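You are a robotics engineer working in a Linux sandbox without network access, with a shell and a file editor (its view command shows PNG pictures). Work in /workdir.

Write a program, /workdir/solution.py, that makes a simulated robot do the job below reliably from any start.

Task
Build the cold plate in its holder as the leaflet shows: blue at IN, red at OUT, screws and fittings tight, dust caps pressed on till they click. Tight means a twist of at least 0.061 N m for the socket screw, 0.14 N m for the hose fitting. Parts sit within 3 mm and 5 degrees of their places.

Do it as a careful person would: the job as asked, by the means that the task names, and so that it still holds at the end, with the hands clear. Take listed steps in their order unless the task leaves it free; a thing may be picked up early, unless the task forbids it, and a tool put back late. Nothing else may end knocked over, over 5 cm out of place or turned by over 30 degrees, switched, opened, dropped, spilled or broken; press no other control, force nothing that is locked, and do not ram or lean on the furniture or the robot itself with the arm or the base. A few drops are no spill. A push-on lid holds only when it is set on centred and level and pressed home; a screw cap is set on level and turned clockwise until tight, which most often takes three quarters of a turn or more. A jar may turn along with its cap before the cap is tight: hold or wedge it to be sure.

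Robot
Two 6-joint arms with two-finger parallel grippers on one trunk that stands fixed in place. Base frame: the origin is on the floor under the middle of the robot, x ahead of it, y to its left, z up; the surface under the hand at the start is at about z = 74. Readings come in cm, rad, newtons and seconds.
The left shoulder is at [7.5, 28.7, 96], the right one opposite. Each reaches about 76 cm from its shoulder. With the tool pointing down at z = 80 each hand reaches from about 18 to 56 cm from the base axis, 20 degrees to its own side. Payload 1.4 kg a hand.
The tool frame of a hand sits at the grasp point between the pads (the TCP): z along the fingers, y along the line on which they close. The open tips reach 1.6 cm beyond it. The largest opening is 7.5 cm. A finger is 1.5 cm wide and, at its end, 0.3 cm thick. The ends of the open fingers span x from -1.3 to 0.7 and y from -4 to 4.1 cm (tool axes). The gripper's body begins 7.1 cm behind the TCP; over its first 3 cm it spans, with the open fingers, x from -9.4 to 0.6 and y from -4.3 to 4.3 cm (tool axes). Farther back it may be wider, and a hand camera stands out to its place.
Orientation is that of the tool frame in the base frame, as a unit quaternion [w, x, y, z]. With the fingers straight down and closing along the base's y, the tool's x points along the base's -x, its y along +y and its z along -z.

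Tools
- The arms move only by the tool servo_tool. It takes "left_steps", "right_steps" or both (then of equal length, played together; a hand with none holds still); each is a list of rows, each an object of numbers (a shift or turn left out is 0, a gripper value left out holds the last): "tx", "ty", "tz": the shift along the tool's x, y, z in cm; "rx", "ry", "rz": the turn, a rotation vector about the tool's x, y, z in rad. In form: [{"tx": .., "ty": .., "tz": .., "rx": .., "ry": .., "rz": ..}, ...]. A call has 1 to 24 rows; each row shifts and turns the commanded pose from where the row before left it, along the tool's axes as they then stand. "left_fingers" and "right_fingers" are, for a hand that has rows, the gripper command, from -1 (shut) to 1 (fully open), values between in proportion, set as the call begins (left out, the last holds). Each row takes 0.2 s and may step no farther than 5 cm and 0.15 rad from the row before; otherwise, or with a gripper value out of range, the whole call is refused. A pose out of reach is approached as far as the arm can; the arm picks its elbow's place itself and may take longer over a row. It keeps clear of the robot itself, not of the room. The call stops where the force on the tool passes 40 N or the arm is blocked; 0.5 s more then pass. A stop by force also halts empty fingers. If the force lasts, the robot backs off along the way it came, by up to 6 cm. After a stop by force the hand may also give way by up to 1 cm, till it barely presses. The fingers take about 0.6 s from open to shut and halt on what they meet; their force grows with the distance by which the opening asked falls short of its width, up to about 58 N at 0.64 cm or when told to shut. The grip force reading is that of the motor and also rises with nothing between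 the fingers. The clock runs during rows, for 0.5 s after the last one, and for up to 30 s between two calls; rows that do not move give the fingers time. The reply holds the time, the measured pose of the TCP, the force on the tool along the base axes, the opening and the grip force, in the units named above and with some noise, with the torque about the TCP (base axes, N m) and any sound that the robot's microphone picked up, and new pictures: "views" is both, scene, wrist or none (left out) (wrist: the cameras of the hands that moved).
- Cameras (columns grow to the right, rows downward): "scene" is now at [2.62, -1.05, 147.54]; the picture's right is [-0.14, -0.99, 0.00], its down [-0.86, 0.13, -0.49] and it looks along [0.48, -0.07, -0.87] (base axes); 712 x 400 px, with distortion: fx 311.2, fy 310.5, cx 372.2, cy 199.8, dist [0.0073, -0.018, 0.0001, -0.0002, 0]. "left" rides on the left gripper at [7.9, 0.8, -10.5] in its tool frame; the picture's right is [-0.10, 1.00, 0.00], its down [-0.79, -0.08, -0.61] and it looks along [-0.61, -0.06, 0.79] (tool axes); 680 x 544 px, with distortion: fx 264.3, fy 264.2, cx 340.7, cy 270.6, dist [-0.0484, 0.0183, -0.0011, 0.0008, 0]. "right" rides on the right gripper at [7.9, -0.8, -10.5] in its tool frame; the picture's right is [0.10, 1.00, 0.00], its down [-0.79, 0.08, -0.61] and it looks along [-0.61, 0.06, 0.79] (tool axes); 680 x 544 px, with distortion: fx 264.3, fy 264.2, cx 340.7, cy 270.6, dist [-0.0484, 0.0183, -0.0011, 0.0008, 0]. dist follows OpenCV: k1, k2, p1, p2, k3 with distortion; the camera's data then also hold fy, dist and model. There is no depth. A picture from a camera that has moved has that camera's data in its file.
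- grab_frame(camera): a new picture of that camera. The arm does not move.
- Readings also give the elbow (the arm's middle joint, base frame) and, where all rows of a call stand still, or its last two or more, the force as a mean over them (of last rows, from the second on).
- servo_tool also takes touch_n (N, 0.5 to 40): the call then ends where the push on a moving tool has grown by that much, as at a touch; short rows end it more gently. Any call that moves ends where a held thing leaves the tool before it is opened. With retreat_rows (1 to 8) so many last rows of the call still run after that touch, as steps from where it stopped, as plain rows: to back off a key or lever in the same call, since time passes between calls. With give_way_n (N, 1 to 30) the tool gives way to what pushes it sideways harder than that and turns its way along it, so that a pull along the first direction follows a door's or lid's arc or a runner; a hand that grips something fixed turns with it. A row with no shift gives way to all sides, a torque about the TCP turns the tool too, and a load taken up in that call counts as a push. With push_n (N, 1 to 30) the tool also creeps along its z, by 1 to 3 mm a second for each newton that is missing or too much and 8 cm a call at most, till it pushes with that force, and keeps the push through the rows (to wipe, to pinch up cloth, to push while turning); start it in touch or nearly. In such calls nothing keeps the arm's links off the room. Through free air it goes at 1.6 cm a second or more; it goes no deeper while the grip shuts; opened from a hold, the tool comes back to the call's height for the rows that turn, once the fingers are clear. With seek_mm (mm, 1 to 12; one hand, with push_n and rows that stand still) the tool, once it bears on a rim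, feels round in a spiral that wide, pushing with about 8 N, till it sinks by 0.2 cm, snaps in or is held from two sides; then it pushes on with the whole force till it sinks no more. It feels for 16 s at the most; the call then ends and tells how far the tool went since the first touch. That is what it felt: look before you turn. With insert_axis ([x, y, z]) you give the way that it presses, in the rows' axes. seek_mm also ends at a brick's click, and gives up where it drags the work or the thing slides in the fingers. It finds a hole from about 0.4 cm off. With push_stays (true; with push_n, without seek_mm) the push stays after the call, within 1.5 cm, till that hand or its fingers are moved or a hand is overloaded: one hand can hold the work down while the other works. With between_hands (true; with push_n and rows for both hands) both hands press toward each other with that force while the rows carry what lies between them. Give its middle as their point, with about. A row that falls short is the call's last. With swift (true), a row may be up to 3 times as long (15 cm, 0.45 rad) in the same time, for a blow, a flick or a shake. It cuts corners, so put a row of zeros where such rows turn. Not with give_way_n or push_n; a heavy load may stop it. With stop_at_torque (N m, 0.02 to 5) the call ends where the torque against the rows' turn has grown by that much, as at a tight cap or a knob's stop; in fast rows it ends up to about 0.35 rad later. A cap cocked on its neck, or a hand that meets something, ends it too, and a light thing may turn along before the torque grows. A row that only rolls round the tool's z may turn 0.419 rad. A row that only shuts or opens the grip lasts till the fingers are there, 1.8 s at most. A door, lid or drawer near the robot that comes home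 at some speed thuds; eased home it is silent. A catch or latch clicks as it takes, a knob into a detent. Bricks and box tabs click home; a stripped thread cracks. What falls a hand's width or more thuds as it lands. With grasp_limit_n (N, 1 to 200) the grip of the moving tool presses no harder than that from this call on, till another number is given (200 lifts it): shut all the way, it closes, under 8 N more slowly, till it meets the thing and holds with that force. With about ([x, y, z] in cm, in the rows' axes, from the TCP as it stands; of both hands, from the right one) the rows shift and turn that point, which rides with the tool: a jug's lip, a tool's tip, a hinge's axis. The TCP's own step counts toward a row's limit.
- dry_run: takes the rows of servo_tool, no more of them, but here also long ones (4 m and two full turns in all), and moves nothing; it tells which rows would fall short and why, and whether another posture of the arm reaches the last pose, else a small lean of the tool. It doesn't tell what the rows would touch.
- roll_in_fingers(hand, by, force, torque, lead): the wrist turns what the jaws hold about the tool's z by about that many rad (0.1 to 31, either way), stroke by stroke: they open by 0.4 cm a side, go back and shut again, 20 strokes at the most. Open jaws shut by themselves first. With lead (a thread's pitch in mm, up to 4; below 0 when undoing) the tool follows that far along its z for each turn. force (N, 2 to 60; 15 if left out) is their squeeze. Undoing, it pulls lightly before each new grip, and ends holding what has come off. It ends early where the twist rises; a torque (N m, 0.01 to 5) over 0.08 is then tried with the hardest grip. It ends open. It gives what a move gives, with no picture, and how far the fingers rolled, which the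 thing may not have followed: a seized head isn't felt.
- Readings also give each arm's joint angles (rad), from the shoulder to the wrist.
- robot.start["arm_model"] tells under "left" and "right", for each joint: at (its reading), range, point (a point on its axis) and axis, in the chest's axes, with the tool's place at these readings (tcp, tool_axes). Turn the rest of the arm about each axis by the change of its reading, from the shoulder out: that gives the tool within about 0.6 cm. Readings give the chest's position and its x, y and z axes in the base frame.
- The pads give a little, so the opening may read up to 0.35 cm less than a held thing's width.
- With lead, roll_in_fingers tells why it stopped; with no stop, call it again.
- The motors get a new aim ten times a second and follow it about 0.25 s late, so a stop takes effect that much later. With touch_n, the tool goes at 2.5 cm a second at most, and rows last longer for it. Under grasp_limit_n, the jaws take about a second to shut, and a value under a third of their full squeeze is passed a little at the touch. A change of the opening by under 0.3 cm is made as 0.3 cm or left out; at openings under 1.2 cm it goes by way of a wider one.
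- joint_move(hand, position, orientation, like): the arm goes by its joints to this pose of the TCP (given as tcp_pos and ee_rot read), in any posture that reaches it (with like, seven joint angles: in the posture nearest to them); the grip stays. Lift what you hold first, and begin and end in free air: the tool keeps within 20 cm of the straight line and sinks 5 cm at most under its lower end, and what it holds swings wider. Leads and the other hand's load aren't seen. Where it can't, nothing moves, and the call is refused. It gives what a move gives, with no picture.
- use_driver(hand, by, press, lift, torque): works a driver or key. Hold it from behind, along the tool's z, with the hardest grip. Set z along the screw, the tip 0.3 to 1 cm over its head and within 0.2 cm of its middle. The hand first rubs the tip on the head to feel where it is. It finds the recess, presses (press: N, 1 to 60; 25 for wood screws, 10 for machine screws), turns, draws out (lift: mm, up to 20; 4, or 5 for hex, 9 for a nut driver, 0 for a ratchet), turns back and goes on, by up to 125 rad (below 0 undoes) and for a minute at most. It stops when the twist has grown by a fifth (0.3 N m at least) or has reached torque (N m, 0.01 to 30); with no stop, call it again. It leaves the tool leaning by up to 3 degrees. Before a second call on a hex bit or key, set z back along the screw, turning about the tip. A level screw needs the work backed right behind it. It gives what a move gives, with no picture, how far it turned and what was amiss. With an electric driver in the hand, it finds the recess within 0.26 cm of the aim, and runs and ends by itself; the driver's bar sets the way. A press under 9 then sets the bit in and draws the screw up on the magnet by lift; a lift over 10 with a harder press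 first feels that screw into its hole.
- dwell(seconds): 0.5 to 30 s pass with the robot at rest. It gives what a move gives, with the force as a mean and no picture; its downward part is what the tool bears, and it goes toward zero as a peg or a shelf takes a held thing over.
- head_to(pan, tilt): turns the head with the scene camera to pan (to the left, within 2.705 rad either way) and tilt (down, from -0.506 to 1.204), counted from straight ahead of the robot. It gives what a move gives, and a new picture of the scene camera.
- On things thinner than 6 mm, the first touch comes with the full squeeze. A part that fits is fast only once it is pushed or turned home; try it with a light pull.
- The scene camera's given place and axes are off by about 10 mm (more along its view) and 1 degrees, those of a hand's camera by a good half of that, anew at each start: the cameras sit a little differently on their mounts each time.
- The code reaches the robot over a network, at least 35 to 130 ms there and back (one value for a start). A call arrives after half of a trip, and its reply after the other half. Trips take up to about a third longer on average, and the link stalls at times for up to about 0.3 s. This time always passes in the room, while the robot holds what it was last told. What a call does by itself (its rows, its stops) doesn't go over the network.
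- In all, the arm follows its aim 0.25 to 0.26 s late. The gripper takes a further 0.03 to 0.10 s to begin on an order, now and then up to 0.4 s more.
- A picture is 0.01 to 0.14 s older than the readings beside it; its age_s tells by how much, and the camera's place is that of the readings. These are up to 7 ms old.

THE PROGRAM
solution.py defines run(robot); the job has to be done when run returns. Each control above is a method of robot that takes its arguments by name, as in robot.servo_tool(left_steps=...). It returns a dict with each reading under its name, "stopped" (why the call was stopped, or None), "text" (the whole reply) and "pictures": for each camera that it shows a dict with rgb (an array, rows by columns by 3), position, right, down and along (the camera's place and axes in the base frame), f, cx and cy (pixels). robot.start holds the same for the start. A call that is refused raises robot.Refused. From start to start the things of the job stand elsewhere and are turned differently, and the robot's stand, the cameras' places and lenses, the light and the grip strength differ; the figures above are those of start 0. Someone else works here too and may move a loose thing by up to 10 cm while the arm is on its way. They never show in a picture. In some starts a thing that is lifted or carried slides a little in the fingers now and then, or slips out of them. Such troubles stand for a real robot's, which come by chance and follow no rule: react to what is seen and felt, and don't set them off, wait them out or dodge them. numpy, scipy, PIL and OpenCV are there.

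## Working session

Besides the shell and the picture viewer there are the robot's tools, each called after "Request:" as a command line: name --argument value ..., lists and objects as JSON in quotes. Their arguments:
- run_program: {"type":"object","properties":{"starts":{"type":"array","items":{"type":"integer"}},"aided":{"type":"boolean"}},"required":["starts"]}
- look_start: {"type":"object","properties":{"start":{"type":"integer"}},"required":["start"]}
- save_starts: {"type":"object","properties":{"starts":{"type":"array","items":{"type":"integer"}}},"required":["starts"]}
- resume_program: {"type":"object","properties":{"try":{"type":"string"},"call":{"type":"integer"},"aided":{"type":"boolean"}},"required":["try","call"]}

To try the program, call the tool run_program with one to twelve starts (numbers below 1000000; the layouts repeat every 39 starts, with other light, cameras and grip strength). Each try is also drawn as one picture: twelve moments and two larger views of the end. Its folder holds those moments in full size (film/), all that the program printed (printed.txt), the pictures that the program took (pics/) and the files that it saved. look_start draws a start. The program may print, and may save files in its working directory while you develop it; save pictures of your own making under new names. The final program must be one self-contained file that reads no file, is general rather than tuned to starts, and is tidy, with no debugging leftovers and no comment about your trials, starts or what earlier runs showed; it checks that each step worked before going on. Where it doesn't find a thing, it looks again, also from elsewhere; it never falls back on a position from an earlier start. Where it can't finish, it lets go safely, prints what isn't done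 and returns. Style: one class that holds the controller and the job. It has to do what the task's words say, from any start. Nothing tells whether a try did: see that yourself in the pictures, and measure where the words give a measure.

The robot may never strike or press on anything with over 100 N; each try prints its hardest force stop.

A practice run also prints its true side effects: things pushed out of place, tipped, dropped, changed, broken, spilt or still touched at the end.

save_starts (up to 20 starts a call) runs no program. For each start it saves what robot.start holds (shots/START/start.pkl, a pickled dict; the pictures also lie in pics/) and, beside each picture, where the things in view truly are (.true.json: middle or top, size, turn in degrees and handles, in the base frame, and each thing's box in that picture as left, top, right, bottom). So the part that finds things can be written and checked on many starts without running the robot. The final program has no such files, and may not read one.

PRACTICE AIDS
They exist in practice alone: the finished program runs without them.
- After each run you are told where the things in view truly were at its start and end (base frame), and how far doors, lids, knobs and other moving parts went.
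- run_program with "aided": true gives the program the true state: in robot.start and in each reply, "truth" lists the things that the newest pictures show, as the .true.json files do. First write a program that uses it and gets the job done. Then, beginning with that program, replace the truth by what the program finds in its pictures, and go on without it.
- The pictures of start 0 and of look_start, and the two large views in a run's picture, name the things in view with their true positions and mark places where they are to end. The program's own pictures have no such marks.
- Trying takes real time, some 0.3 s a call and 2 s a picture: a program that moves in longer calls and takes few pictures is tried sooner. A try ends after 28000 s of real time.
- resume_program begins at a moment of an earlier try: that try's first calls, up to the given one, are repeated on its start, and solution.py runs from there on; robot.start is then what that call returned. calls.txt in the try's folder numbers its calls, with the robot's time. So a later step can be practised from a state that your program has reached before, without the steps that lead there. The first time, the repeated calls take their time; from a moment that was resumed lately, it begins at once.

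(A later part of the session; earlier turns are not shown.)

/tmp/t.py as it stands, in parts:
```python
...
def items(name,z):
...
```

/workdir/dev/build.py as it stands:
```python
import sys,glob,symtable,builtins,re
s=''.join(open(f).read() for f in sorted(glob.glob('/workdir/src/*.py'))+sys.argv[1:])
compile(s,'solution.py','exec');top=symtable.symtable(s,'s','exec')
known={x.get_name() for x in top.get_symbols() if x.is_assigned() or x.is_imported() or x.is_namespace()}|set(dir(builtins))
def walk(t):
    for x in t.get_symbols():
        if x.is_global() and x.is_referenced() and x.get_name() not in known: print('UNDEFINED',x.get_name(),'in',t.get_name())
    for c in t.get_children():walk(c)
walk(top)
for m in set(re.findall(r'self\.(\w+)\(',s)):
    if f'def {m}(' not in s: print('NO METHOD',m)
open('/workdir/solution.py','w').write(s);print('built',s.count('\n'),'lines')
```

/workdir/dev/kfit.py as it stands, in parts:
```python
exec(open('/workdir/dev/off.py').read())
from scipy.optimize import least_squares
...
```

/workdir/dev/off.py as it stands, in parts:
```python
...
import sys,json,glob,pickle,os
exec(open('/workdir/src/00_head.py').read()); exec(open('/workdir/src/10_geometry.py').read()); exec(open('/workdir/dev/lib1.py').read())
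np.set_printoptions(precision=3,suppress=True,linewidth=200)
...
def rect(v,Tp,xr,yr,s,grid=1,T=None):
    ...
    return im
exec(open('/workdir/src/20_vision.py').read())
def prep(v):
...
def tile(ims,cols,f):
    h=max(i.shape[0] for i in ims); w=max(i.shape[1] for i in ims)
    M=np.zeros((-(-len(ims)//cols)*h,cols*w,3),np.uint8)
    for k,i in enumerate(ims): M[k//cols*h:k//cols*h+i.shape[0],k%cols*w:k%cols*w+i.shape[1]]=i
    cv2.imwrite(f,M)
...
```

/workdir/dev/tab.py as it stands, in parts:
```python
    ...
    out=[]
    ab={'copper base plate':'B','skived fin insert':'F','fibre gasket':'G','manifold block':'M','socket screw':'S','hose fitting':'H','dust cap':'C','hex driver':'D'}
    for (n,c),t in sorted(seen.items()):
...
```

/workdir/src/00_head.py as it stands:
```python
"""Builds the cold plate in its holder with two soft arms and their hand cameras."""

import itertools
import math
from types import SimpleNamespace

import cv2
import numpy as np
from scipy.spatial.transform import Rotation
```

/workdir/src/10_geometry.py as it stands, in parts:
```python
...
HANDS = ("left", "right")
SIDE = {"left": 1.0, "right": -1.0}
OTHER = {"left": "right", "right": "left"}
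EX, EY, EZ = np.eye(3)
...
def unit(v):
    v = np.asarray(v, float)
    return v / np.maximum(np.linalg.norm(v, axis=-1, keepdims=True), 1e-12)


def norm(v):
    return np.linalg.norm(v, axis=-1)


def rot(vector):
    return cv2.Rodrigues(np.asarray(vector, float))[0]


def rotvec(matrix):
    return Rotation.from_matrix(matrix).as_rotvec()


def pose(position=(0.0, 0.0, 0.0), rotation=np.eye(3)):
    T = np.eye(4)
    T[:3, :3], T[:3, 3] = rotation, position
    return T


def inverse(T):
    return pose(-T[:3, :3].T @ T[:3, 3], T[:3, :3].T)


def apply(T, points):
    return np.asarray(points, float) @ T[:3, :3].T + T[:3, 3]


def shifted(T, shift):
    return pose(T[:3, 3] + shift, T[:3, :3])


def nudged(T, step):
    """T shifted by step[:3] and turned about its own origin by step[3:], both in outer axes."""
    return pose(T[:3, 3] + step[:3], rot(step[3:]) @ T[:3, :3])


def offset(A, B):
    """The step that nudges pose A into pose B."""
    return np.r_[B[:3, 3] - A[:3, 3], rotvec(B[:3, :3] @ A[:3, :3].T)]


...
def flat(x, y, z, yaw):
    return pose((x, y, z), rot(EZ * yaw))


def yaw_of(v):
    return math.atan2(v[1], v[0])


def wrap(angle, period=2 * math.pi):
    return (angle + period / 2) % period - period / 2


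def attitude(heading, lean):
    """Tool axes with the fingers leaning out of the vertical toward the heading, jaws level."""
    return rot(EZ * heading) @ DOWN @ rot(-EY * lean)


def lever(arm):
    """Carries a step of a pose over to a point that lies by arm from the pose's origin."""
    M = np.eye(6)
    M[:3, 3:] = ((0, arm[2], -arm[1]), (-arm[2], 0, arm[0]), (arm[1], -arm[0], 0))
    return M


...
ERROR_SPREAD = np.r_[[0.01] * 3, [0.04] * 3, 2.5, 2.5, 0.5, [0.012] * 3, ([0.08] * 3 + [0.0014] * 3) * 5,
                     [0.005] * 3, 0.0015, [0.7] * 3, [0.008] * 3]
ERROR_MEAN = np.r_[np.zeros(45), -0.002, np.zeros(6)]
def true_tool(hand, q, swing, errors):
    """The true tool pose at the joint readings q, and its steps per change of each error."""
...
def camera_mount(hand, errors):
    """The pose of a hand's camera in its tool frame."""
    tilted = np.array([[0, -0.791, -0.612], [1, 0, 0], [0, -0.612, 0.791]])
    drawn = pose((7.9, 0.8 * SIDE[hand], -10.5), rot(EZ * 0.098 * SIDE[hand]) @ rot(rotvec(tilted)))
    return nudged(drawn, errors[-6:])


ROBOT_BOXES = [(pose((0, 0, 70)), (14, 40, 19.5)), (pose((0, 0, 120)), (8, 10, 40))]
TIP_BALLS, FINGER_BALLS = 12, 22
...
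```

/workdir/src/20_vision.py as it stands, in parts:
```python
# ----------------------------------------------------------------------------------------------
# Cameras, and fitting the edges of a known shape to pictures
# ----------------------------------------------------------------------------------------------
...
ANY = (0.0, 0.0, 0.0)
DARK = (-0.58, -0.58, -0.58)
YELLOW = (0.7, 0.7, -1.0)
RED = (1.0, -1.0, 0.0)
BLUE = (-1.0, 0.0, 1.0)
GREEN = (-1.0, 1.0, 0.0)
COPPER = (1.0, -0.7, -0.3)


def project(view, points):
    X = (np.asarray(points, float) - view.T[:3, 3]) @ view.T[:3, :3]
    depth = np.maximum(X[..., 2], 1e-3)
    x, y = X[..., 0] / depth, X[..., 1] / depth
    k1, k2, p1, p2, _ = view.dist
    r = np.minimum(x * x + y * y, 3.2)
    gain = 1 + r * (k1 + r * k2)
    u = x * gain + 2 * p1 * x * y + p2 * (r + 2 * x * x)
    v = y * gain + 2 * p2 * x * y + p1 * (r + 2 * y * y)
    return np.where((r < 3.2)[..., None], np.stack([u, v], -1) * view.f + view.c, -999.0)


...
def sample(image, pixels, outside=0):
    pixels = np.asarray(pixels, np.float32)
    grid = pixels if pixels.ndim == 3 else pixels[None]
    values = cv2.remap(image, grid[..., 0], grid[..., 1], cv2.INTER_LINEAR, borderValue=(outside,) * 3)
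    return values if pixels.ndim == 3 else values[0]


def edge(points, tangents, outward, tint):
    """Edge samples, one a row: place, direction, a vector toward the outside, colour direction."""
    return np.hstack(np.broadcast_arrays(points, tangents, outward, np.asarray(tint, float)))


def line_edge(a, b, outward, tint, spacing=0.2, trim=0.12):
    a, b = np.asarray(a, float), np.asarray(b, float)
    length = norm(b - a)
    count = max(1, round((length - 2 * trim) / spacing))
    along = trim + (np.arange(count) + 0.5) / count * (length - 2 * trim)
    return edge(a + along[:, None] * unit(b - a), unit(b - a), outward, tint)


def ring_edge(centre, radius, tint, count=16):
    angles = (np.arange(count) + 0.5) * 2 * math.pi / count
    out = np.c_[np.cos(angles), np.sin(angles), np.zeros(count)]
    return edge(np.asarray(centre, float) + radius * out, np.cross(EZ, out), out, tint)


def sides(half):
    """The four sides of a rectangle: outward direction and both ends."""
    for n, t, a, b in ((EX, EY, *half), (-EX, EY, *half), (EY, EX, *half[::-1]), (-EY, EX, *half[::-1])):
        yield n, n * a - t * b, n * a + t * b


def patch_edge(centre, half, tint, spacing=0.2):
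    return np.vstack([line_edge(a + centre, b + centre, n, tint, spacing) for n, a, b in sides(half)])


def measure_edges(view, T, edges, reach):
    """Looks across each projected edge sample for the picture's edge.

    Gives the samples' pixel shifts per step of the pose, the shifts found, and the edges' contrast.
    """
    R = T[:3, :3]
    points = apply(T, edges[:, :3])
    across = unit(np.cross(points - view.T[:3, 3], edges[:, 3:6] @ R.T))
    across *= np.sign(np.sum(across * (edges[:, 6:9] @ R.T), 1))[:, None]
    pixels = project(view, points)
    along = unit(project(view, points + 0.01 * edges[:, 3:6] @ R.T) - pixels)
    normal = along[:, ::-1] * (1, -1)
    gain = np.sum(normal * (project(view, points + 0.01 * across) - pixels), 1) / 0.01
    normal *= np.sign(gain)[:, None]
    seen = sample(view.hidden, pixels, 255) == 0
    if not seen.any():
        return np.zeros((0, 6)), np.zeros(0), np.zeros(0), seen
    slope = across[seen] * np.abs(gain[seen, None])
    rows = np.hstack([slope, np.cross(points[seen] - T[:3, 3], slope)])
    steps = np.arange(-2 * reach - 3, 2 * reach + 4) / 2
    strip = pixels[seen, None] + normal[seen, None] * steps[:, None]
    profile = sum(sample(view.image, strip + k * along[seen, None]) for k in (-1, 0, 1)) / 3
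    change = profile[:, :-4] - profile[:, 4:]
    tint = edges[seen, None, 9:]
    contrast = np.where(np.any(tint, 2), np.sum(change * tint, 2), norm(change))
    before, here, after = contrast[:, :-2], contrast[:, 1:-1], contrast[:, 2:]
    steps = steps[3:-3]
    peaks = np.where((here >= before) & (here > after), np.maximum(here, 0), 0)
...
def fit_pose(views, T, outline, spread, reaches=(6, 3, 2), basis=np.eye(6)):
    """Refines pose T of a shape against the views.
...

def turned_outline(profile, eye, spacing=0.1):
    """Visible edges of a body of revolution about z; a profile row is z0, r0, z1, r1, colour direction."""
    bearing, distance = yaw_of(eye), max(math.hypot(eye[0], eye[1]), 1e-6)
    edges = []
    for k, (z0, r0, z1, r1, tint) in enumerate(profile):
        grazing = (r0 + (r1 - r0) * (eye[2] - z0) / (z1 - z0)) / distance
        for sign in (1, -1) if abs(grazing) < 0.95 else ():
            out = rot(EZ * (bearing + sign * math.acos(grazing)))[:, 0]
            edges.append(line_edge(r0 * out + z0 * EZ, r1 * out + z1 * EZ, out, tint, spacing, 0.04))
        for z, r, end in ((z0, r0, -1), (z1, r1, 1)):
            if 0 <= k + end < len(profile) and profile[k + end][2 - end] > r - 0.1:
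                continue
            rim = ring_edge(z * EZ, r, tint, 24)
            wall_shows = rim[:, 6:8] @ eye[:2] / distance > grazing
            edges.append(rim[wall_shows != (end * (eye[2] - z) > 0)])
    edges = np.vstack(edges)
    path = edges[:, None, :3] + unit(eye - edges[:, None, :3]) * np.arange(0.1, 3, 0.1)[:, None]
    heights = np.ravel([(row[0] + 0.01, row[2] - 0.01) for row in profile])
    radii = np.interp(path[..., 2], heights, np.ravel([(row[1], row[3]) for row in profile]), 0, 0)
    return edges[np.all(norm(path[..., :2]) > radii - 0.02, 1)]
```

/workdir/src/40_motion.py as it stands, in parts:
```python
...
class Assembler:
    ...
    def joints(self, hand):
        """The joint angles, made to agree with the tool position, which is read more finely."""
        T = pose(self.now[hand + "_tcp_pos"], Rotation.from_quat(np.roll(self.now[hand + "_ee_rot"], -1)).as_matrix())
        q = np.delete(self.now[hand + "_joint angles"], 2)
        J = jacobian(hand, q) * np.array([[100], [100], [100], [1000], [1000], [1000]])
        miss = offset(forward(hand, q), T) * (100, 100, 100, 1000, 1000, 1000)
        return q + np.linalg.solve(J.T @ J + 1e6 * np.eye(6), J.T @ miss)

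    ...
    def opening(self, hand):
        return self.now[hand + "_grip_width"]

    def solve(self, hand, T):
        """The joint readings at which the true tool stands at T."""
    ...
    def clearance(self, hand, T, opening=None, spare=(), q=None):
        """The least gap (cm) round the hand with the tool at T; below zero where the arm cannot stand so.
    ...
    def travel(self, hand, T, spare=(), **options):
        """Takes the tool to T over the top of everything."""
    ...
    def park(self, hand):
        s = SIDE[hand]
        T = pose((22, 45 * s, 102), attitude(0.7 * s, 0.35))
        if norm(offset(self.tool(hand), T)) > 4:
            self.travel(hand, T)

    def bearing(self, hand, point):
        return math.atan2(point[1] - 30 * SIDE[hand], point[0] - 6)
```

View /workdir/runs/013_start0/film.png

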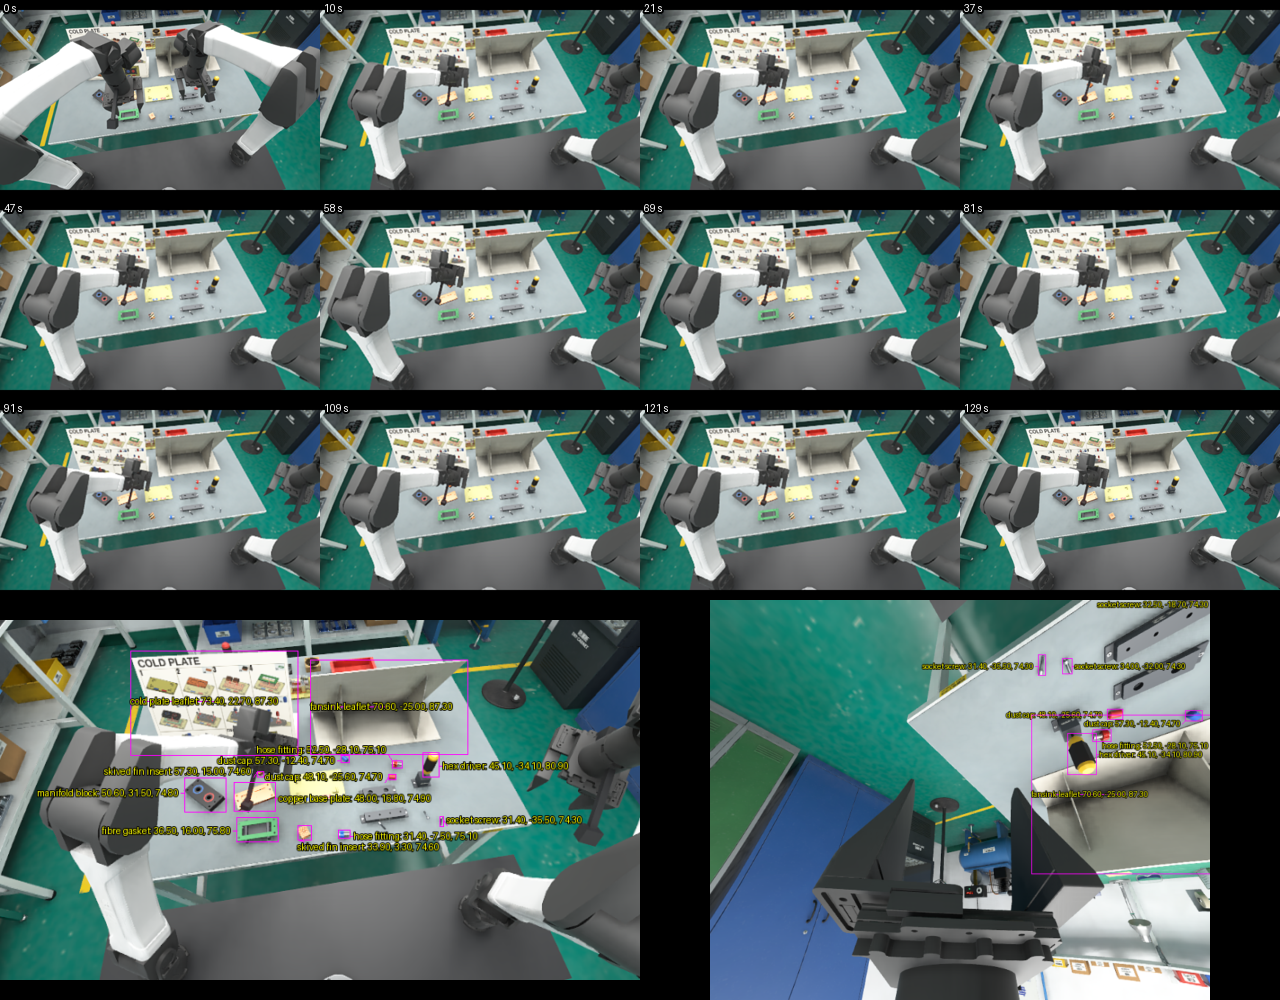

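```bash
cd /workdir && python - <<'E'
s=open('src/10_geometry.py').read()
s=s.replace('ROBOT_BOXES = [(pose((0, 0, 70)), (14, 40, 19.5)), (pose((0, 0, 120)), (8, 10, 40))]','''ROBOT_BOXES = [(pose((0, 0, 70)), (15.2, 40, 20.5)), (pose((0, 0, 120)), (6, 8, 40)),
               (pose((6, 30, 100)), (8, 7, 10)), (pose((6, -30, 100)), (8, 7, 10))]''')
open('src/10_geometry.py','w').write(s)
s=open('src/20_vision.py').read()
s=s.replace('''def turned_outline(''','''def sweep(view, guesses, outline, radius):
    """Slides the outline of each guessed pose over the picture, by up to radius cm; best matches first."""
    eye, matches = view.T[:3, 3], []
    for T in guesses:
        depth = (T[:3, 3] - eye) @ view.T[:3, 2]
        edges = outline(apply(inverse(T), eye))
        edges = edges[::len(edges) // 120 + 1]
        _, pixels, _, normal, _ = edges_in_picture(view, T, edges)
        seen = sample(view.hidden, pixels, 255) == 0
        if depth < 3 or seen.sum() < 6:
            continue
        reach = min(int(radius * view.f[0] / depth) + 1, BORDER)
        total = np.zeros((2 * reach + 1, 2 * reach + 1), np.float32)
        for (u, v), n, tint in zip(np.rint(pixels[seen]).astype(int) + BORDER, normal[seen].tolist(), edges[seen, 9:]):
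            window = np.s_[v - reach:v + reach + 1, u - reach:u + reach + 1]
            change = view.slopes[0][window] * -n[0] - view.slopes[1][window] * n[1]
            contrast = np.maximum(change @ tint.astype(np.float32), 0) if tint.any() else norm(change)
            total += contrast / (contrast + 0.15)
        _, best, _, (u, v) = cv2.minMaxLoc(total)
        shift = view.T[:3, :2] @ ((u - reach, v - reach) / view.f) * depth
        matches.append((best / (seen.sum() + 8), shifted(T, shift)))
    return [T for _, T in sorted(matches, key=lambda match: -match[0])]


def on_level(eye, point, height):
    """Where the line from the eye through the point is at that height."""
    return eye + (point - eye) * ((height - eye[2]) / (point[..., 2:] - eye[2]))


def turned_outline(''')
a=s.index('def measure_edges');b=s.index('    seen = sample(view.hidden, pixels, 255) == 0\n    if not seen.any()')
s=s[:a]+'''def edges_in_picture(view, T, edges):
    """Each edge sample's place, pixel, directions along and outward, and outward pixels per cm of shift."""
    R = T[:3, :3]
    points = apply(T, edges[:, :3])
    across = unit(np.cross(points - view.T[:3, 3], edges[:, 3:6] @ R.T))
    across *= np.sign(np.sum(across * (edges[:, 6:9] @ R.T), 1))[:, None]
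    pixels = project(view, points)
    along = unit(project(view, points + 0.01 * edges[:, 3:6] @ R.T) - pixels)
    normal = along[:, ::-1] * (1, -1)
    gain = np.sum(normal * (project(view, points + 0.01 * across) - pixels), 1, keepdims=True) / 0.01
    return points, pixels, along, normal * np.sign(gain), across * np.abs(gain)


def measure_edges(view, T, edges, reach):
    """Looks across each projected edge sample for the picture's edge.

    Gives the samples' pixel shifts per step of the pose, the shifts found, and the edges' contrast.
    """
    points, pixels, along, normal, slope = edges_in_picture(view, T, edges)
'''+s[b:]
s=s.replace('''    slope = across[seen] * np.abs(gain[seen, None])
    rows = np.hstack([slope, np.cross(points[seen] - T[:3, 3], slope)])
''','''    rows = np.hstack([slope, np.cross(points - T[:3, 3], slope)])[seen]
''')
s=s.replace('''def project(''','''BORDER = 80


def make_view(picture, T=None):
    """A picture made ready for measuring, taken from pose T or else from where its data say."""
    if T is None:
        T = pose(picture["position"], rot(rotvec(np.array([picture[k] for k in ("right", "down", "along")]).T)))
    image = np.asarray(picture["rgb"], np.float32) / 200
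    smooth = cv2.GaussianBlur(image, (0, 0), 0.8)
    slopes = [np.pad(cv2.Sobel(smooth, -1, dx, 1 - dx, scale=0.35), ((BORDER,) * 2, (BORDER,) * 2, (0, 0)))
              for dx in (1, 0)]
    hidden = np.pad(np.zeros(np.subtract(image.shape[:2], 8), np.uint8), 4, constant_values=255)
    return SimpleNamespace(T=T, image=image, slopes=slopes, hidden=hidden, f=np.array([picture["f"], picture["fy"]]),
                           c=np.array([picture["cx"], picture["cy"]]), dist=np.array(picture["dist"], float))


def project(''').replace('COPPER = (1.0, -0.7, -0.3)\n\n\nBORDER','COPPER = (1.0, -0.7, -0.3)\nBORDER')
open('src/20_vision.py','w').write(s)
E
cat > src/30_parts.py <<'E'
# ----------------------------------------------------------------------------------------------
# The things on the bench. Each has its origin in the middle of its underside and z up when fitted.
# ----------------------------------------------------------------------------------------------

PLATE = (5.6, 2.8)
HOLDER_HEIGHT, BASE_HEIGHT, GASKET_HEIGHT, MANIFOLD_HEIGHT, FIN_HEIGHT = 0.8, 0.75, 0.2, 1.6, 1.25
POCKET_DEPTH, PIN_HEIGHT = 0.27, 1.0
SCREW_HOLES = [(x, y) for x, y in ((4.8, 2.0), (-4.8, -2.0), (4.8, -2.0), (-4.8, 2.0))]
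PORTS = {"blue": -2.4, "red": 2.4}
TINTS = {"blue": BLUE, "red": RED}


def finger_outline(opening):
    lines = (((0.57, 0.285, 1.4), (0.57, 0.726, -1.1), EY), ((0.57, 0.861, -1.5), (0.57, 2.197, -4.7), EY),
             ((-0.585, 0.008, 1.4), (-1.77, 0.012, 0.1), -EY), ((-1.77, 0.012, 0.1), (-3.12, 0.1, -1.4), -EY),
             ((-3.12, 0.1, -1.4), (-4.73, 0.218, -3.1), -EY), ((0.5, 0.05, 1.55), (0.5, 0.25, 1.55), EZ))
    return np.vstack([line_edge((a + EY * opening / 2) * mirror, (b + EY * opening / 2) * mirror, out * mirror, DARK, 0.08, 0)
                      for a, b, out in lines for mirror in ((1, 1, 1), (1, -1, 1))])


def gripper_hulls(opening):
    """Convex pieces of the gripper, as corner points in the tool frame."""
    cuts = ((1.55, -0.6, 0, 0.28), (0.1, -1.8, 0, 0.52), (-1.4, -3.15, 0.1, 0.85), (-3.1, -4.8, 0.2, 1.55),
            (-5, -9.4, 0.2, 2.4), (-7.1, -9.4, 0, 3))
    hulls = [[(x, s * (opening / 2 + y), z) for z, back, inner, outer in pair for x in (back, 0.57) for y in (inner, outer)]
             for pair in itertools.pairwise(cuts) for s in (1, -1)]
    return hulls + [list(itertools.product((-9.4, 0.6), (-5, 5), (-6.3, -10)))]


def holder_outline(eye):
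    top = HOLDER_HEIGHT
    edges = [patch_edge((0, 0, top - 0.14), (5.23, 8.22), YELLOW), patch_edge((-4.31, 2.4, top), (0.615, 1.4), BLUE),
             patch_edge((-4.31, -2.4, top), (0.615, 1.4), RED)]
    return np.vstack(edges + [ring_edge((x, y, top + 0.18), 0.125, DARK, 8) for x in (4.5, -4.5) for y in (7.5, -7.5)])


def hole_edges(height, radius, tint):
    return [ring_edge((x, y, height), radius, tint, 12) for x, y in SCREW_HOLES]


def base_outline(eye):
    edges = [patch_edge(BASE_HEIGHT * EZ, PLATE, ANY)] + hole_edges(BASE_HEIGHT, 0.21, DARK)
    for x, (n, a, b) in itertools.product((2.1, -2.1), sides((1.65, 1.35))):
        centre = np.array([x, 0, BASE_HEIGHT])
        if unit(eye - centre) @ n < -0.4:
            edges.append(line_edge(a + centre, b + centre, n, DARK))
    return np.vstack(edges)


def fin_outline(eye):
    edges = [patch_edge(FIN_HEIGHT * EZ, (1.6, 1.3), ANY, 0.12)]
    for n, a, b in sides((1.6, 1.3)):
        if (eye - a) @ n > 0:
            edges.append(line_edge(a + 0.03 * EZ, b + 0.03 * EZ, n, ANY))
            for corner, out in ((a, a - b), (b, b - a)):
                if (eye - corner) @ out < 0:
                    edges.append(line_edge(corner, corner + FIN_HEIGHT * EZ, unit(corner), ANY))
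    return np.vstack(edges)


def gasket_outline(eye):
    hollow = np.negative(GREEN)
    edges = hole_edges(GASKET_HEIGHT, 0.26, hollow) + [ring_edge((x, 0, GASKET_HEIGHT), 0.21, hollow, 12) for x in (4.9, -4.9)]
    return np.vstack(edges + [patch_edge(GASKET_HEIGHT * EZ, PLATE, GREEN), patch_edge(GASKET_HEIGHT * EZ, (3.95, 1.46), hollow)])


def manifold_outline(eye):
    top = MANIFOLD_HEIGHT
    edges = hole_edges(top, 0.26, DARK) + [ring_edge((x, 0, top), 0.21, DARK, 12) for x in (4.9, -4.9)]
    edges += [line_edge(a + top * EZ, b + top * EZ, n, ANY if (eye - a) @ n > 0 else DARK) for n, a, b in sides(PLATE)]
    for colour, x in PORTS.items():
        edges += [ring_edge((x, 0, top), 1.55, TINTS[colour], 24), ring_edge((x, 0, top), 0.65, DARK),
                  ring_edge((x, 0, top), 1.2, np.negative(TINTS[colour]), 24)]
    return np.vstack(edges)


def block(half, height, centre=(0, 0), foot=0.0):
    return pose((*centre, (foot + height) / 2)), (*half, (height - foot) / 2)


def flat_shape(outline, half, height, *extras):
    return SimpleNamespace(outline=outline, half=half, height=height, profile=None, boxes=[block(half, height), *extras])


def turned_shape(*profile):
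    return SimpleNamespace(outline=lambda eye: turned_outline(profile, eye), height=profile[-1][2], profile=profile,
                           boxes=[block((max(r0, r1),) * 2, z1, foot=z0) for z0, r0, z1, r1, _ in profile])


SHAPES = {
    "holder": flat_shape(holder_outline, (5.2, 8.2), HOLDER_HEIGHT + 0.1, block((3.3, 6.1), HOLDER_HEIGHT + 0.5)),
    "base": flat_shape(base_outline, PLATE, BASE_HEIGHT,
                       *(block((0.2, 0.2), BASE_HEIGHT + PIN_HEIGHT, (x, 0)) for x in (4.9, -4.9))),
    "fin": flat_shape(fin_outline, (1.6, 1.3), FIN_HEIGHT),
    "gasket": flat_shape(gasket_outline, PLATE, GASKET_HEIGHT),
    "manifold": flat_shape(manifold_outline, PLATE, MANIFOLD_HEIGHT),
    "screw": turned_shape((0, 0.25, 2.2, 0.25, ANY), (2.2, 0.425, 2.7, 0.425, ANY)),
    **{f"{colour} fitting": turned_shape((0, 0.65, 0.5, 0.65, ANY), (0.5, 1.1, 1.5, 1.1, tint), (1.5, 0.45, 3.2, 0.45, ANY))
       for colour, tint in TINTS.items()},
    **{f"{colour} cap": turned_shape((0, 0.7, 1.85, 0.7, tint), (1.85, 0.7, 2.0, 0.55, tint)) for colour, tint in TINTS.items()},
}


def make_thing(kind, T, boxes=None):
    shape = SHAPES.get(kind)
    return SimpleNamespace(kind=kind, T=T, shape=shape, boxes=boxes or shape.boxes, fitted=False)


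def middle(thing):
    return apply(thing.T, EZ * thing.shape.height / 2)


def lying(centre, heading, tilt, height):
    """The pose of a turned part round that centre, its top tipped by tilt toward the heading."""
    return pose(centre, rot(EZ * heading) @ rot(EY * tilt)) @ pose(-EZ * height / 2)


E
cat > src/50_sight.py <<'E'
    # ---- seeing ------------------------------------------------------------------------------

    def look(self, hand):
        """A new view from a hand's camera, with the grippers masked out."""
        arm = self.arms[hand]
        view = make_view(self.call("grab_frame", camera=hand)["pictures"][hand])
        view.q, view.swing, view.opening = self.joints(hand), arm.way[0], self.opening(hand)
        self.place_view(hand, view)
        self.mask(view, self.tool(OTHER[hand]), gripper_hulls(self.opening(OTHER[hand])))
        return view

    def place_view(self, hand, view):
        errors = self.arms[hand].errors
        view.tool = true_tool(hand, view.q, view.swing, errors)[0]
        view.T = view.tool @ camera_mount(hand, errors)
        view.hidden[4:-4, 4:-4] = 0
        self.mask(view, view.tool, gripper_hulls(view.opening))

    @staticmethod
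    def mask(view, T, hulls):
        for hull in hulls:
            pixels = project(view, apply(T, hull))
            pixels = pixels[pixels[:, 0] > -999]
            if len(pixels) > 2:
                outline = cv2.convexHull(np.rint(pixels).astype(np.int32))
                cv2.fillConvexPoly(view.hidden, outline, 255)
                cv2.polylines(view.hidden, [outline], True, 255, 3)

    def outlook(self, hand, point, heading, lean, distance):
        """The clear tool pose nearest to that heading and lean from which the camera sees the point past the fingers."""
        radial = self.bearing(hand, point)
        for share, extra in sorted(itertools.product((1, 0.7, 0.4, 0), (0, 0.15, -0.15, 0.3, -0.3, 0.5, -0.5, 0.7, -0.7)),
                                   key=lambda option: abs(option[1]) - option[0]):
            T = pose(point, attitude(radial + share * wrap(heading - radial), lean + extra)) @ pose((-2.5, 0, -distance))
            if self.clearance(hand, T, 7.5) > 2.5:
                return T
        return None

    def calibrate(self, hand):
        """Learns where the camera and the fingers truly are, from views of the fingers and of the holder."""
        arm, centre, views = self.arms[hand], self.holder.T[:3, 3], []
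        radial = self.bearing(hand, centre)
        for turn, lean, distance, aside in ((0, 0.3, 19, 0), (0.3, 0.1, 14, 12), (1.2, 0.5, 13, 0), (0.4, 0.85, 14, 0),
                                            (-0.6, 0.8, 14, 0), (-1.2, 0.4, 13, 0), (-0.3, 0.4, 12, -6), (0, 0.5, 11, 0)):
            T = self.outlook(hand, centre + EY * aside * SIDE[hand], radial + turn * SIDE[hand], lean, distance)
            if T is not None:
                self.travel(hand, T)
                views.append(self.look(hand))
        self.calibrate_mount(hand, views)
        for view in views + views[:2]:
            self.place_view(hand, view)
            guesses = [nudged(self.holder.T, np.r_[np.zeros(5), turn]) for turn in (0, 0.05, -0.05, 0.1, -0.1)]
            guesses = sweep(view, guesses, holder_outline, 5) if len(arm.sightings) < 3 else guesses
            fits = [fit_pose([view], T, holder_outline, (2, 2, 2, 0.1, 0.1, 0.1), (14, 8, 4, 2, 2)) for T in guesses[:2]]
            fit = max(fits, key=lambda fit: fit.score, default=None)
            if fit and fit.score > 0.6 and fit.count > 120 and not any(s.q is view.q for s in arm.sightings):
                self.learn(hand, view, fit, self.holder.T)
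        if len(arm.sightings) < 5:
            raise RuntimeError(f"the {hand} camera does not make out the holder")

    def calibrate_mount(self, hand, views):
        """The fingers stay dark in every view while the background changes, so the brightest pixels outline them."""
        edges = finger_outline(views[0].opening)
        first = views[0]
        picture = dict(rgb=200 * np.sort([view.image for view in views], 0)[len(views) // 2:].mean(0),
                       f=first.f[0], fy=first.f[1], cx=first.c[0], cy=first.c[1], dist=first.dist)
        view = make_view(picture, camera_mount(hand, ERROR_MEAN))
        view.q = view.swing = None
        guesses = sweep(view, [pose(view.T[:3, 2] * depth) for depth in np.arange(-1.5, 1.6, 0.3)], lambda eye: edges, 2.2)
        fits = [fit_pose([view], T, lambda eye: edges, (1, 1, 1, 0.02, 0.02, 0.02), (14, 8, 4, 2, 2)) for T in guesses[:4]]
        fit = max(fits, key=lambda fit: fit.score)
        if fit.score < 0.6:
            raise RuntimeError(f"the {hand} camera does not make out its fingers")
        self.learn(hand, view, fit, np.eye(4))

    def learn(self, hand, view, fit, T):
        """Adds a sighting of something that is known to stand at T, and fits the arm's errors to all sightings."""
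        arm = self.arms[hand]
        arm.sightings.append(SimpleNamespace(q=view.q, swing=view.swing, relative=inverse(view.T) @ fit.T, T=T,
                                             noise=np.linalg.inv(fit.info + 1e-3 * np.eye(6))))
        for _ in range(3):
            info = np.diag(ERROR_SPREAD ** -2.0)
            pull = info @ (ERROR_MEAN - arm.errors)
            for sighting in arm.sightings:
                tool, slopes = np.eye(4), np.zeros((6, len(ERROR_MEAN)))
                if sighting.q is not None:
                    tool, slopes = true_tool(hand, sighting.q, sighting.swing, arm.errors)
                camera = tool @ camera_mount(hand, arm.errors)
                seen = camera @ sighting.relative
                J = lever(seen[:3, 3] - tool[:3, 3]) @ slopes
                J[:, -6:] = lever(seen[:3, 3] - camera[:3, 3]) @ np.kron(np.eye(2), tool[:3, :3])
                weighted = np.linalg.solve(sighting.noise + 1e-6 * J[:, :6] @ J[:, :6].T, J).T
                info, pull = info + weighted @ J, pull + weighted @ offset(seen, sighting.T)
            arm.errors = arm.errors + np.linalg.solve(info, pull)

E
cat > dev/dev.py <<'E'


import pickle,os,time,traceback
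np.set_printoptions(precision=2,suppress=True,linewidth=200)
rad=np.radians
def P(p,hd,ln): return pose(p,attitude(rad(hd),rad(ln)))
def fm(T):
    z=T[:3,2];return f"({T[0,3]:.2f},{T[1,3]:.2f},{T[2,3]:.2f}|y{np.degrees(yaw_of(T[:3,0])):.1f} t{np.degrees(np.arccos(np.clip(z[2],-1,1))):.1f}@{np.degrees(yaw_of(z)):.0f})"
KIND={'copper base plate':'base','skived fin insert':'fin','fibre gasket':'gasket','manifold block':'manifold','socket screw':'screw','hose fitting':'blue fitting','dust cap':'blue cap'}
class Dev(Assembler):
    def __init__(s,robot):
        s.n=0;s.saved=[];super().__init__(robot)
    def say(s,*a):
        with open('o.txt','a') as f: print(f'[{s.n}]',*a,file=f)
    def call(s,c,**k):
        o=super().call(c,**k);s.n+=1
        with open('t.txt','a') as f: print(f'[{s.n}]',c,{a:(len(b) if 'steps' in a else b) for a,b in k.items()},o.get('text','').replace('\n',' | '),file=f)
        if o.get('stopped'): s.say('STOPPED',o['stopped'])
        return o
    def keep(s,v,**k):
        d={a:b for a,b in vars(v).items() if a not in('image','slopes','hidden')}
        d.update(k,png=cv2.imencode('.png',np.clip(np.rint(v.image*200),0,255).astype(np.uint8))[1],mask=cv2.imencode('.png',v.hidden)[1],n=s.n,truth=s.now.get('truth'))
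        os.makedirs('v',exist_ok=True);pickle.dump(d,open(f'v/{s.n}.pkl','wb'))
    def look(s,h):
        v=super().look(h);v.n=s.n;s.keep(v,hand=h,things=[(t.kind,t.T.copy()) for t in s.things]);return v
    def learn(s,h,v,fit,T):
        super().learn(h,v,fit,T)
        if s.verbose: s.say('learn',h,round(fit.score,2),fit.count,offset(T,fit.T)*[10,10,10,57,57,57])
    verbose=True
    def checkpoint(s,name):
        sh=[t.shape for t in s.things]
        for t in s.things:t.shape=None
        pickle.dump({k:v for k,v in vars(s).items() if k not in('robot','now')},open(f'ck_{name}.pkl','wb'));s.say('CHECKPOINT',name)
        for t,x in zip(s.things,sh):t.shape=x
    def restore(s,f):
        vars(s).update(pickle.load(open(f,'rb')))
        for t in s.things:t.shape=SHAPES.get(t.kind)
    def truth_survey(s):
        for h in HANDS:s.park(h)
        o=s.call('head_to',pan=0.05,tilt=1.0);s.keep(make_view(o['pictures']['scene']),hand='scene');s.things=[]
        for t in o['truth']:
            c=np.array(t['centre']);k=KIND.get(t['name']);y=rad(t['yaw'])
            if k=='gasket':
                H=c*[1,1,0]+[12,-18,74];s.holder=make_thing('holder',pose(H));s.things.append(s.holder)
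                for d,hf,z in(((-12,18),(3.3,4.5),1.7),((-5,-18),(1.7,5.7),1.3),((-13,-18),(1.4,7),2),((-4,-32),(2,3),13.5)):s.things.append(make_thing('fixture',pose(H+(*d,0)),[block(hf,z)]))
                s.things.append(make_thing('fixture',pose(H+(25,-23,0)),[block((9,21),26.5)]))
            if t['name']=='cold plate leaflet':s.things.append(make_thing('fixture',flat(*c[:2],74,y+np.pi/2)@pose((-9.65,0,0),rot(EY*.47)),[block((2,21),30,(2,0))]))
            if k and SHAPES[k].profile:s.things.append(make_thing(k,lying(c,y,rad(t['tilt']),SHAPES[k].height)))
            elif k:s.things.append(make_thing(k,flat(*c[:2],t['foot_top_z'][0],y)))
        s.say([(t.kind,fm(t.T)) for t in s.things if t.shape])
def run(robot):
    s=Dev(robot)
    try: main(s)
    except Exception: s.say(traceback.format_exc()[-900:])
E
cat > dev/e4.py <<'E'
def main(s):
    s.truth_survey()
    for h in HANDS[::-1]:
        s.calibrate(h);s.park(h)
    s.checkpoint('cal')
    for h in HANDS:
        for t in s.things:
            if t.shape and t.kind not in('holder',) and (t.T[1,3]>3)==(h=='left'):
                c=middle(t);r=s.bearing(h,c)
                for hd,ln,d in((r,.3,10),(r+.8,.4,5.5),(r-.8,.1,5)):
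                    for dd in(0,1,2.5):
                        T=s.outlook(h,c,hd,ln,d+dd)
                        if T is not None:break
                    if T is not None:
                        s.travel(h,T);s.keep(s.look(h),hand=h,kind=t.kind,TT=t.T,H=s.holder.T)
        s.park(h)
E
python dev/build.py dev/dev.py dev/e4.py
```

```text
built 873 lines
```

Request:
run_program --starts '[11]' --aided true

```text
start 11: the program ran to its end; ended at 166 s after 117 calls; force stops 0; side effects: none; picture: runs/014_start11/film.png
truly, at the start (base frame, cm): copper base plate middle [51.7, 22.0, 74.9], turned 115.0 degrees; skived fin insert middle [65.4, 11.9, 74.6], turned 26.0 degrees; skived fin insert middle [42.8, 3.8, 74.6], turned 76.0 degrees; fibre gasket middle [41.5, 21.0, 75.8], turned -90.0 degrees; manifold block middle [48.9, 40.8, 74.8], turned 30.0 degrees; socket screw middle [37.5, -3.7, 74.3], turned -147.0 degrees; socket screw middle [37.8, 2.5, 74.3], turned -91.0 degrees; socket screw middle [35.2, -8.9, 74.3], turned -116.0 degrees; socket screw middle [35.9, -12.3, 74.3], turned -110.0 degrees; hose fitting middle [53.6, -3.8, 75.9], turned -14.0 degrees; dust cap middle [60.5, -9.2, 74.7], turned 117.0 degrees; hose fitting middle [48.5, -17.4, 76.3], turned -90.0 degrees; dust cap middle [54.2, -17.8, 74.7], turned -156.0 degrees; hex driver middle [50.1, -29.1, 80.9], turned -90.0 degrees
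truly, at the end (base frame, cm): copper base plate middle [51.7, 22.0, 74.9], turned 115.0 degrees; skived fin insert middle [65.4, 11.9, 74.6], turned 26.0 degrees; skived fin insert middle [42.8, 3.8, 74.6], turned 76.0 degrees; fibre gasket middle [41.5, 21.0, 75.8], turned -90.0 degrees; manifold block middle [48.9, 40.8, 74.8], turned 30.0 degrees; socket screw middle [37.5, -3.7, 74.3], turned -147.0 degrees; socket screw middle [37.8, 2.5, 74.3], turned -91.0 degrees; socket screw middle [35.2, -8.9, 74.3], turned -116.0 degrees; socket screw middle [35.9, -12.3, 74.3], turned -110.0 degrees; hose fitting middle [53.6, -3.8, 75.9], turned -14.0 degrees; dust cap middle [60.5, -9.2, 74.7], turned 117.0 degrees; hose fitting middle [48.5, -17.4, 76.3], turned -90.0 degrees; dust cap middle [54.2, -17.8, 74.7], turned -156.0 degrees; hex driver middle [50.1, -29.0, 80.9], turned -159.0 degrees
```

```bash
cd /workdir && d=$(ls -d runs/*|tail -1); cat $d/o.txt; sed -n 5p $d/t.txt
```

```text
[3] [('base', '(51.70,22.00,74.00|y115.0 t0.0@0)'), ('fin', '(65.40,11.90,74.00|y26.0 t0.0@0)'), ('fin', '(42.80,3.80,74.00|y76.0 t0.0@0)'), ('holder', '(53.50,3.00,74.00|y0.0 t0.0@0)'), ('gasket', '(41.50,21.00,75.70|y-90.0 t0.0@0)'), ('manifold', '(48.90,40.80,74.00|y30.0 t0.0@0)'), ('screw', '(38.63,-2.97,74.18|y-147.0 t85.0@-147)'), ('screw', '(37.82,3.84,74.18|y-91.0 t85.0@-91)'), ('screw', '(35.79,-7.69,74.16|y-116.0 t84.0@-116)'), ('screw', '(36.36,-11.04,74.18|y-110.0 t85.0@-110)'), ('blue fitting', '(52.05,-3.41,75.90|y-14.0 t90.0@-14)'), ('blue cap', '(60.95,-10.09,74.70|y117.0 t90.0@117)'), ('blue fitting', '(48.50,-17.40,74.70|y-90.0 t0.0@0)'), ('blue cap', '(55.11,-17.39,74.70|y-156.0 t90.0@-156)')]
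[19] learn right 0.99 308 [-9.2   3.12  0.55  0.27 -0.79  0.19]
[19] learn right 0.97 368 [ 3.02  9.26  6.95  3.09 -0.2  -3.98]
[19] learn right 0.95 368 [-2.71  2.43  0.94  0.01 -0.26  0.47]
[19] learn right 0.92 368 [ 0.85  0.86  0.85  0.01 -0.41 -0.19]
[19] learn right 0.89 368 [-1.7   2.11  0.93  0.07 -0.27  0.1 ]
[19] learn right 0.93 368 [-0.15 -1.01 -0.37  0.08  0.57  0.2 ]
[19] learn right 0.94 368 [-1.84  2.44 -0.31  0.06 -0.03  0.21]
[19] learn right 0.97 307 [-0.59  0.9   1.55 -0.04  0.13  0.  ]
[19] learn right 0.97 368 [ 1.27 -0.91  1.51 -0.03  0.07 -0.12]
[36] learn left 0.99 308 [ 0.22  2.96  4.74  0.88 -0.09 -0.26]
[36] learn left 0.83 368 [-9.99  6.24 -0.32  0.42  3.04 -0.71]
[36] learn left 0.87 368 [ 0.    1.48 -0.16 -0.17  0.11 -0.11]
[36] learn left 0.94 368 [ 0.22 -0.36 -1.24 -0.03  0.18  0.17]
[36] learn left 0.81 368 [ 0.58 -1.78 -0.45 -0.23 -0.71  0.28]
[36] learn left 0.84 368 [ 0.22  0.35 -0.57 -0.01  0.76 -0.35]
[36] learn left 0.86 256 [ 0.48 -1.48  0.68 -0.18 -0.22  0.01]
[36] learn left 0.91 365 [ 0.96  0.16 -0.23  0.09  0.03  0.19]
[37] CHECKPOINT cal
[5] grab_frame {'camera': 'right'} taken
```

```bash
cd /workdir && cat > dev/o2.py <<'E'
# offline helpers v2
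import sys,glob,pickle,os,time
_o=open('/workdir/dev/off.py').read()
for _f in sorted(glob.glob('/workdir/src/*.py'))+['/workdir/dev/dev.py']: globals().setdefault('_s',[]).append(open(_f).read())
exec(''.join(_s))
exec(_o[_o.index('def proj'):].replace("exec(open('/workdir/src/20_vision.py').read())",''))
def lv(f):
    d=pickle.load(open(f,'rb'));rgb=cv2.imdecode(d['png'],1)
    v=make_view(dict(rgb=rgb,f=d['f'][0],fy=d['f'][1],cx=d['c'][0],cy=d['c'][1],dist=d['dist']),d['T']);vars(v).update(d);v.rgb=rgb;v.hidden=cv2.imdecode(d['mask'],0);return v
def vfiles(run): return sorted(glob.glob(f'/workdir/runs/{run}/v/*.pkl'),key=lambda f:(os.path.dirname(f),int(os.path.basename(f)[:-4])))
def meta(f): return pickle.load(open(f,'rb'))
def label(im,t): cv2.putText(im,str(t),(2,12),0,.42,(255,0,255));return im
E
cat > /tmp/a.py <<'E'
exec(open('dev/o2.py').read())
G={}
for f in vfiles('014_start11'):
    m=meta(f)
    if 'kind' in m:G.setdefault((m['kind'],*m['TT'][:2,3]),[]).append(f)
ims=[]
for k,fs in G.items():
    sh=SHAPES[k[0]]
    if not sh.profile: continue
    vs=[lv(f) for f in fs];T=vs[0].TT;pr=[(*r[:4],ANY) for r in sh.profile];ol=lambda e:turned_outline(pr,e)
    fit=fit_pose(vs,T,ol,[.3]*3+[.1]*3,(8,5,3,2));print(k,fit.score,offset(T,fit.T))
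    for v in vs[1:]:
        T=fit.T;e=unit(v.T[:3,3]-T[:3,3]);x=T[:3,2];y=unit(np.cross(e,x))
        ims.append(rect(v,pose(T[:3,3],np.c_[x,y,np.cross(x,y)]),(-.5,3.7),(-1.5,1.5),88,.5))
tile(ims,4,'/tmp/a.png')
E
python /tmp/a.py
```

```text
('screw', np.float64(37.82347109292838), np.float64(3.8446580132989663)) 0.14396787412466022 [ 0.12  0.47  0.04 -0.01 -0.   -0.04]
('screw', np.float64(38.62789688386431), np.float64(-2.967535199274704)) 0.22422817762172997 [-0.29  0.19 -0.03 -0.02  0.05  0.09]
('screw', np.float64(35.78855910010224), np.float64(-7.693275016063925)) 0.48095165970691983 [ 0.04 -0.24  0.2  -0.03  0.01 -0.05]
('screw', np.float64(36.35997018211917), np.float64(-11.036242311005141)) 0.22797259176709866 [ 0.24  0.2   0.07 -0.01 -0.   -0.08]
('blue fitting', np.float64(52.04752683795841), np.float64(-3.4129249670405315)) 0.637578719433691 [ 0.05  0.04 -0.15  0.01  0.03 -0.02]
('blue cap', np.float64(60.95399049973955), np.float64(-10.091006524188368)) 0.6577958276304628 [0.21 0.15 0.02 0.01 0.01 0.  ]
('blue fitting', np.float64(48.5), np.float64(-17.4)) 0.6997856009831298 [ 0.03 -0.13  0.3   0.01 -0.03 -0.  ]
('blue cap', np.float64(55.1135454576426), np.float64(-17.3932633569242)) 0.7999319515925379 [-0.06 -0.2   0.19 -0.03  0.07 -0.04]
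```

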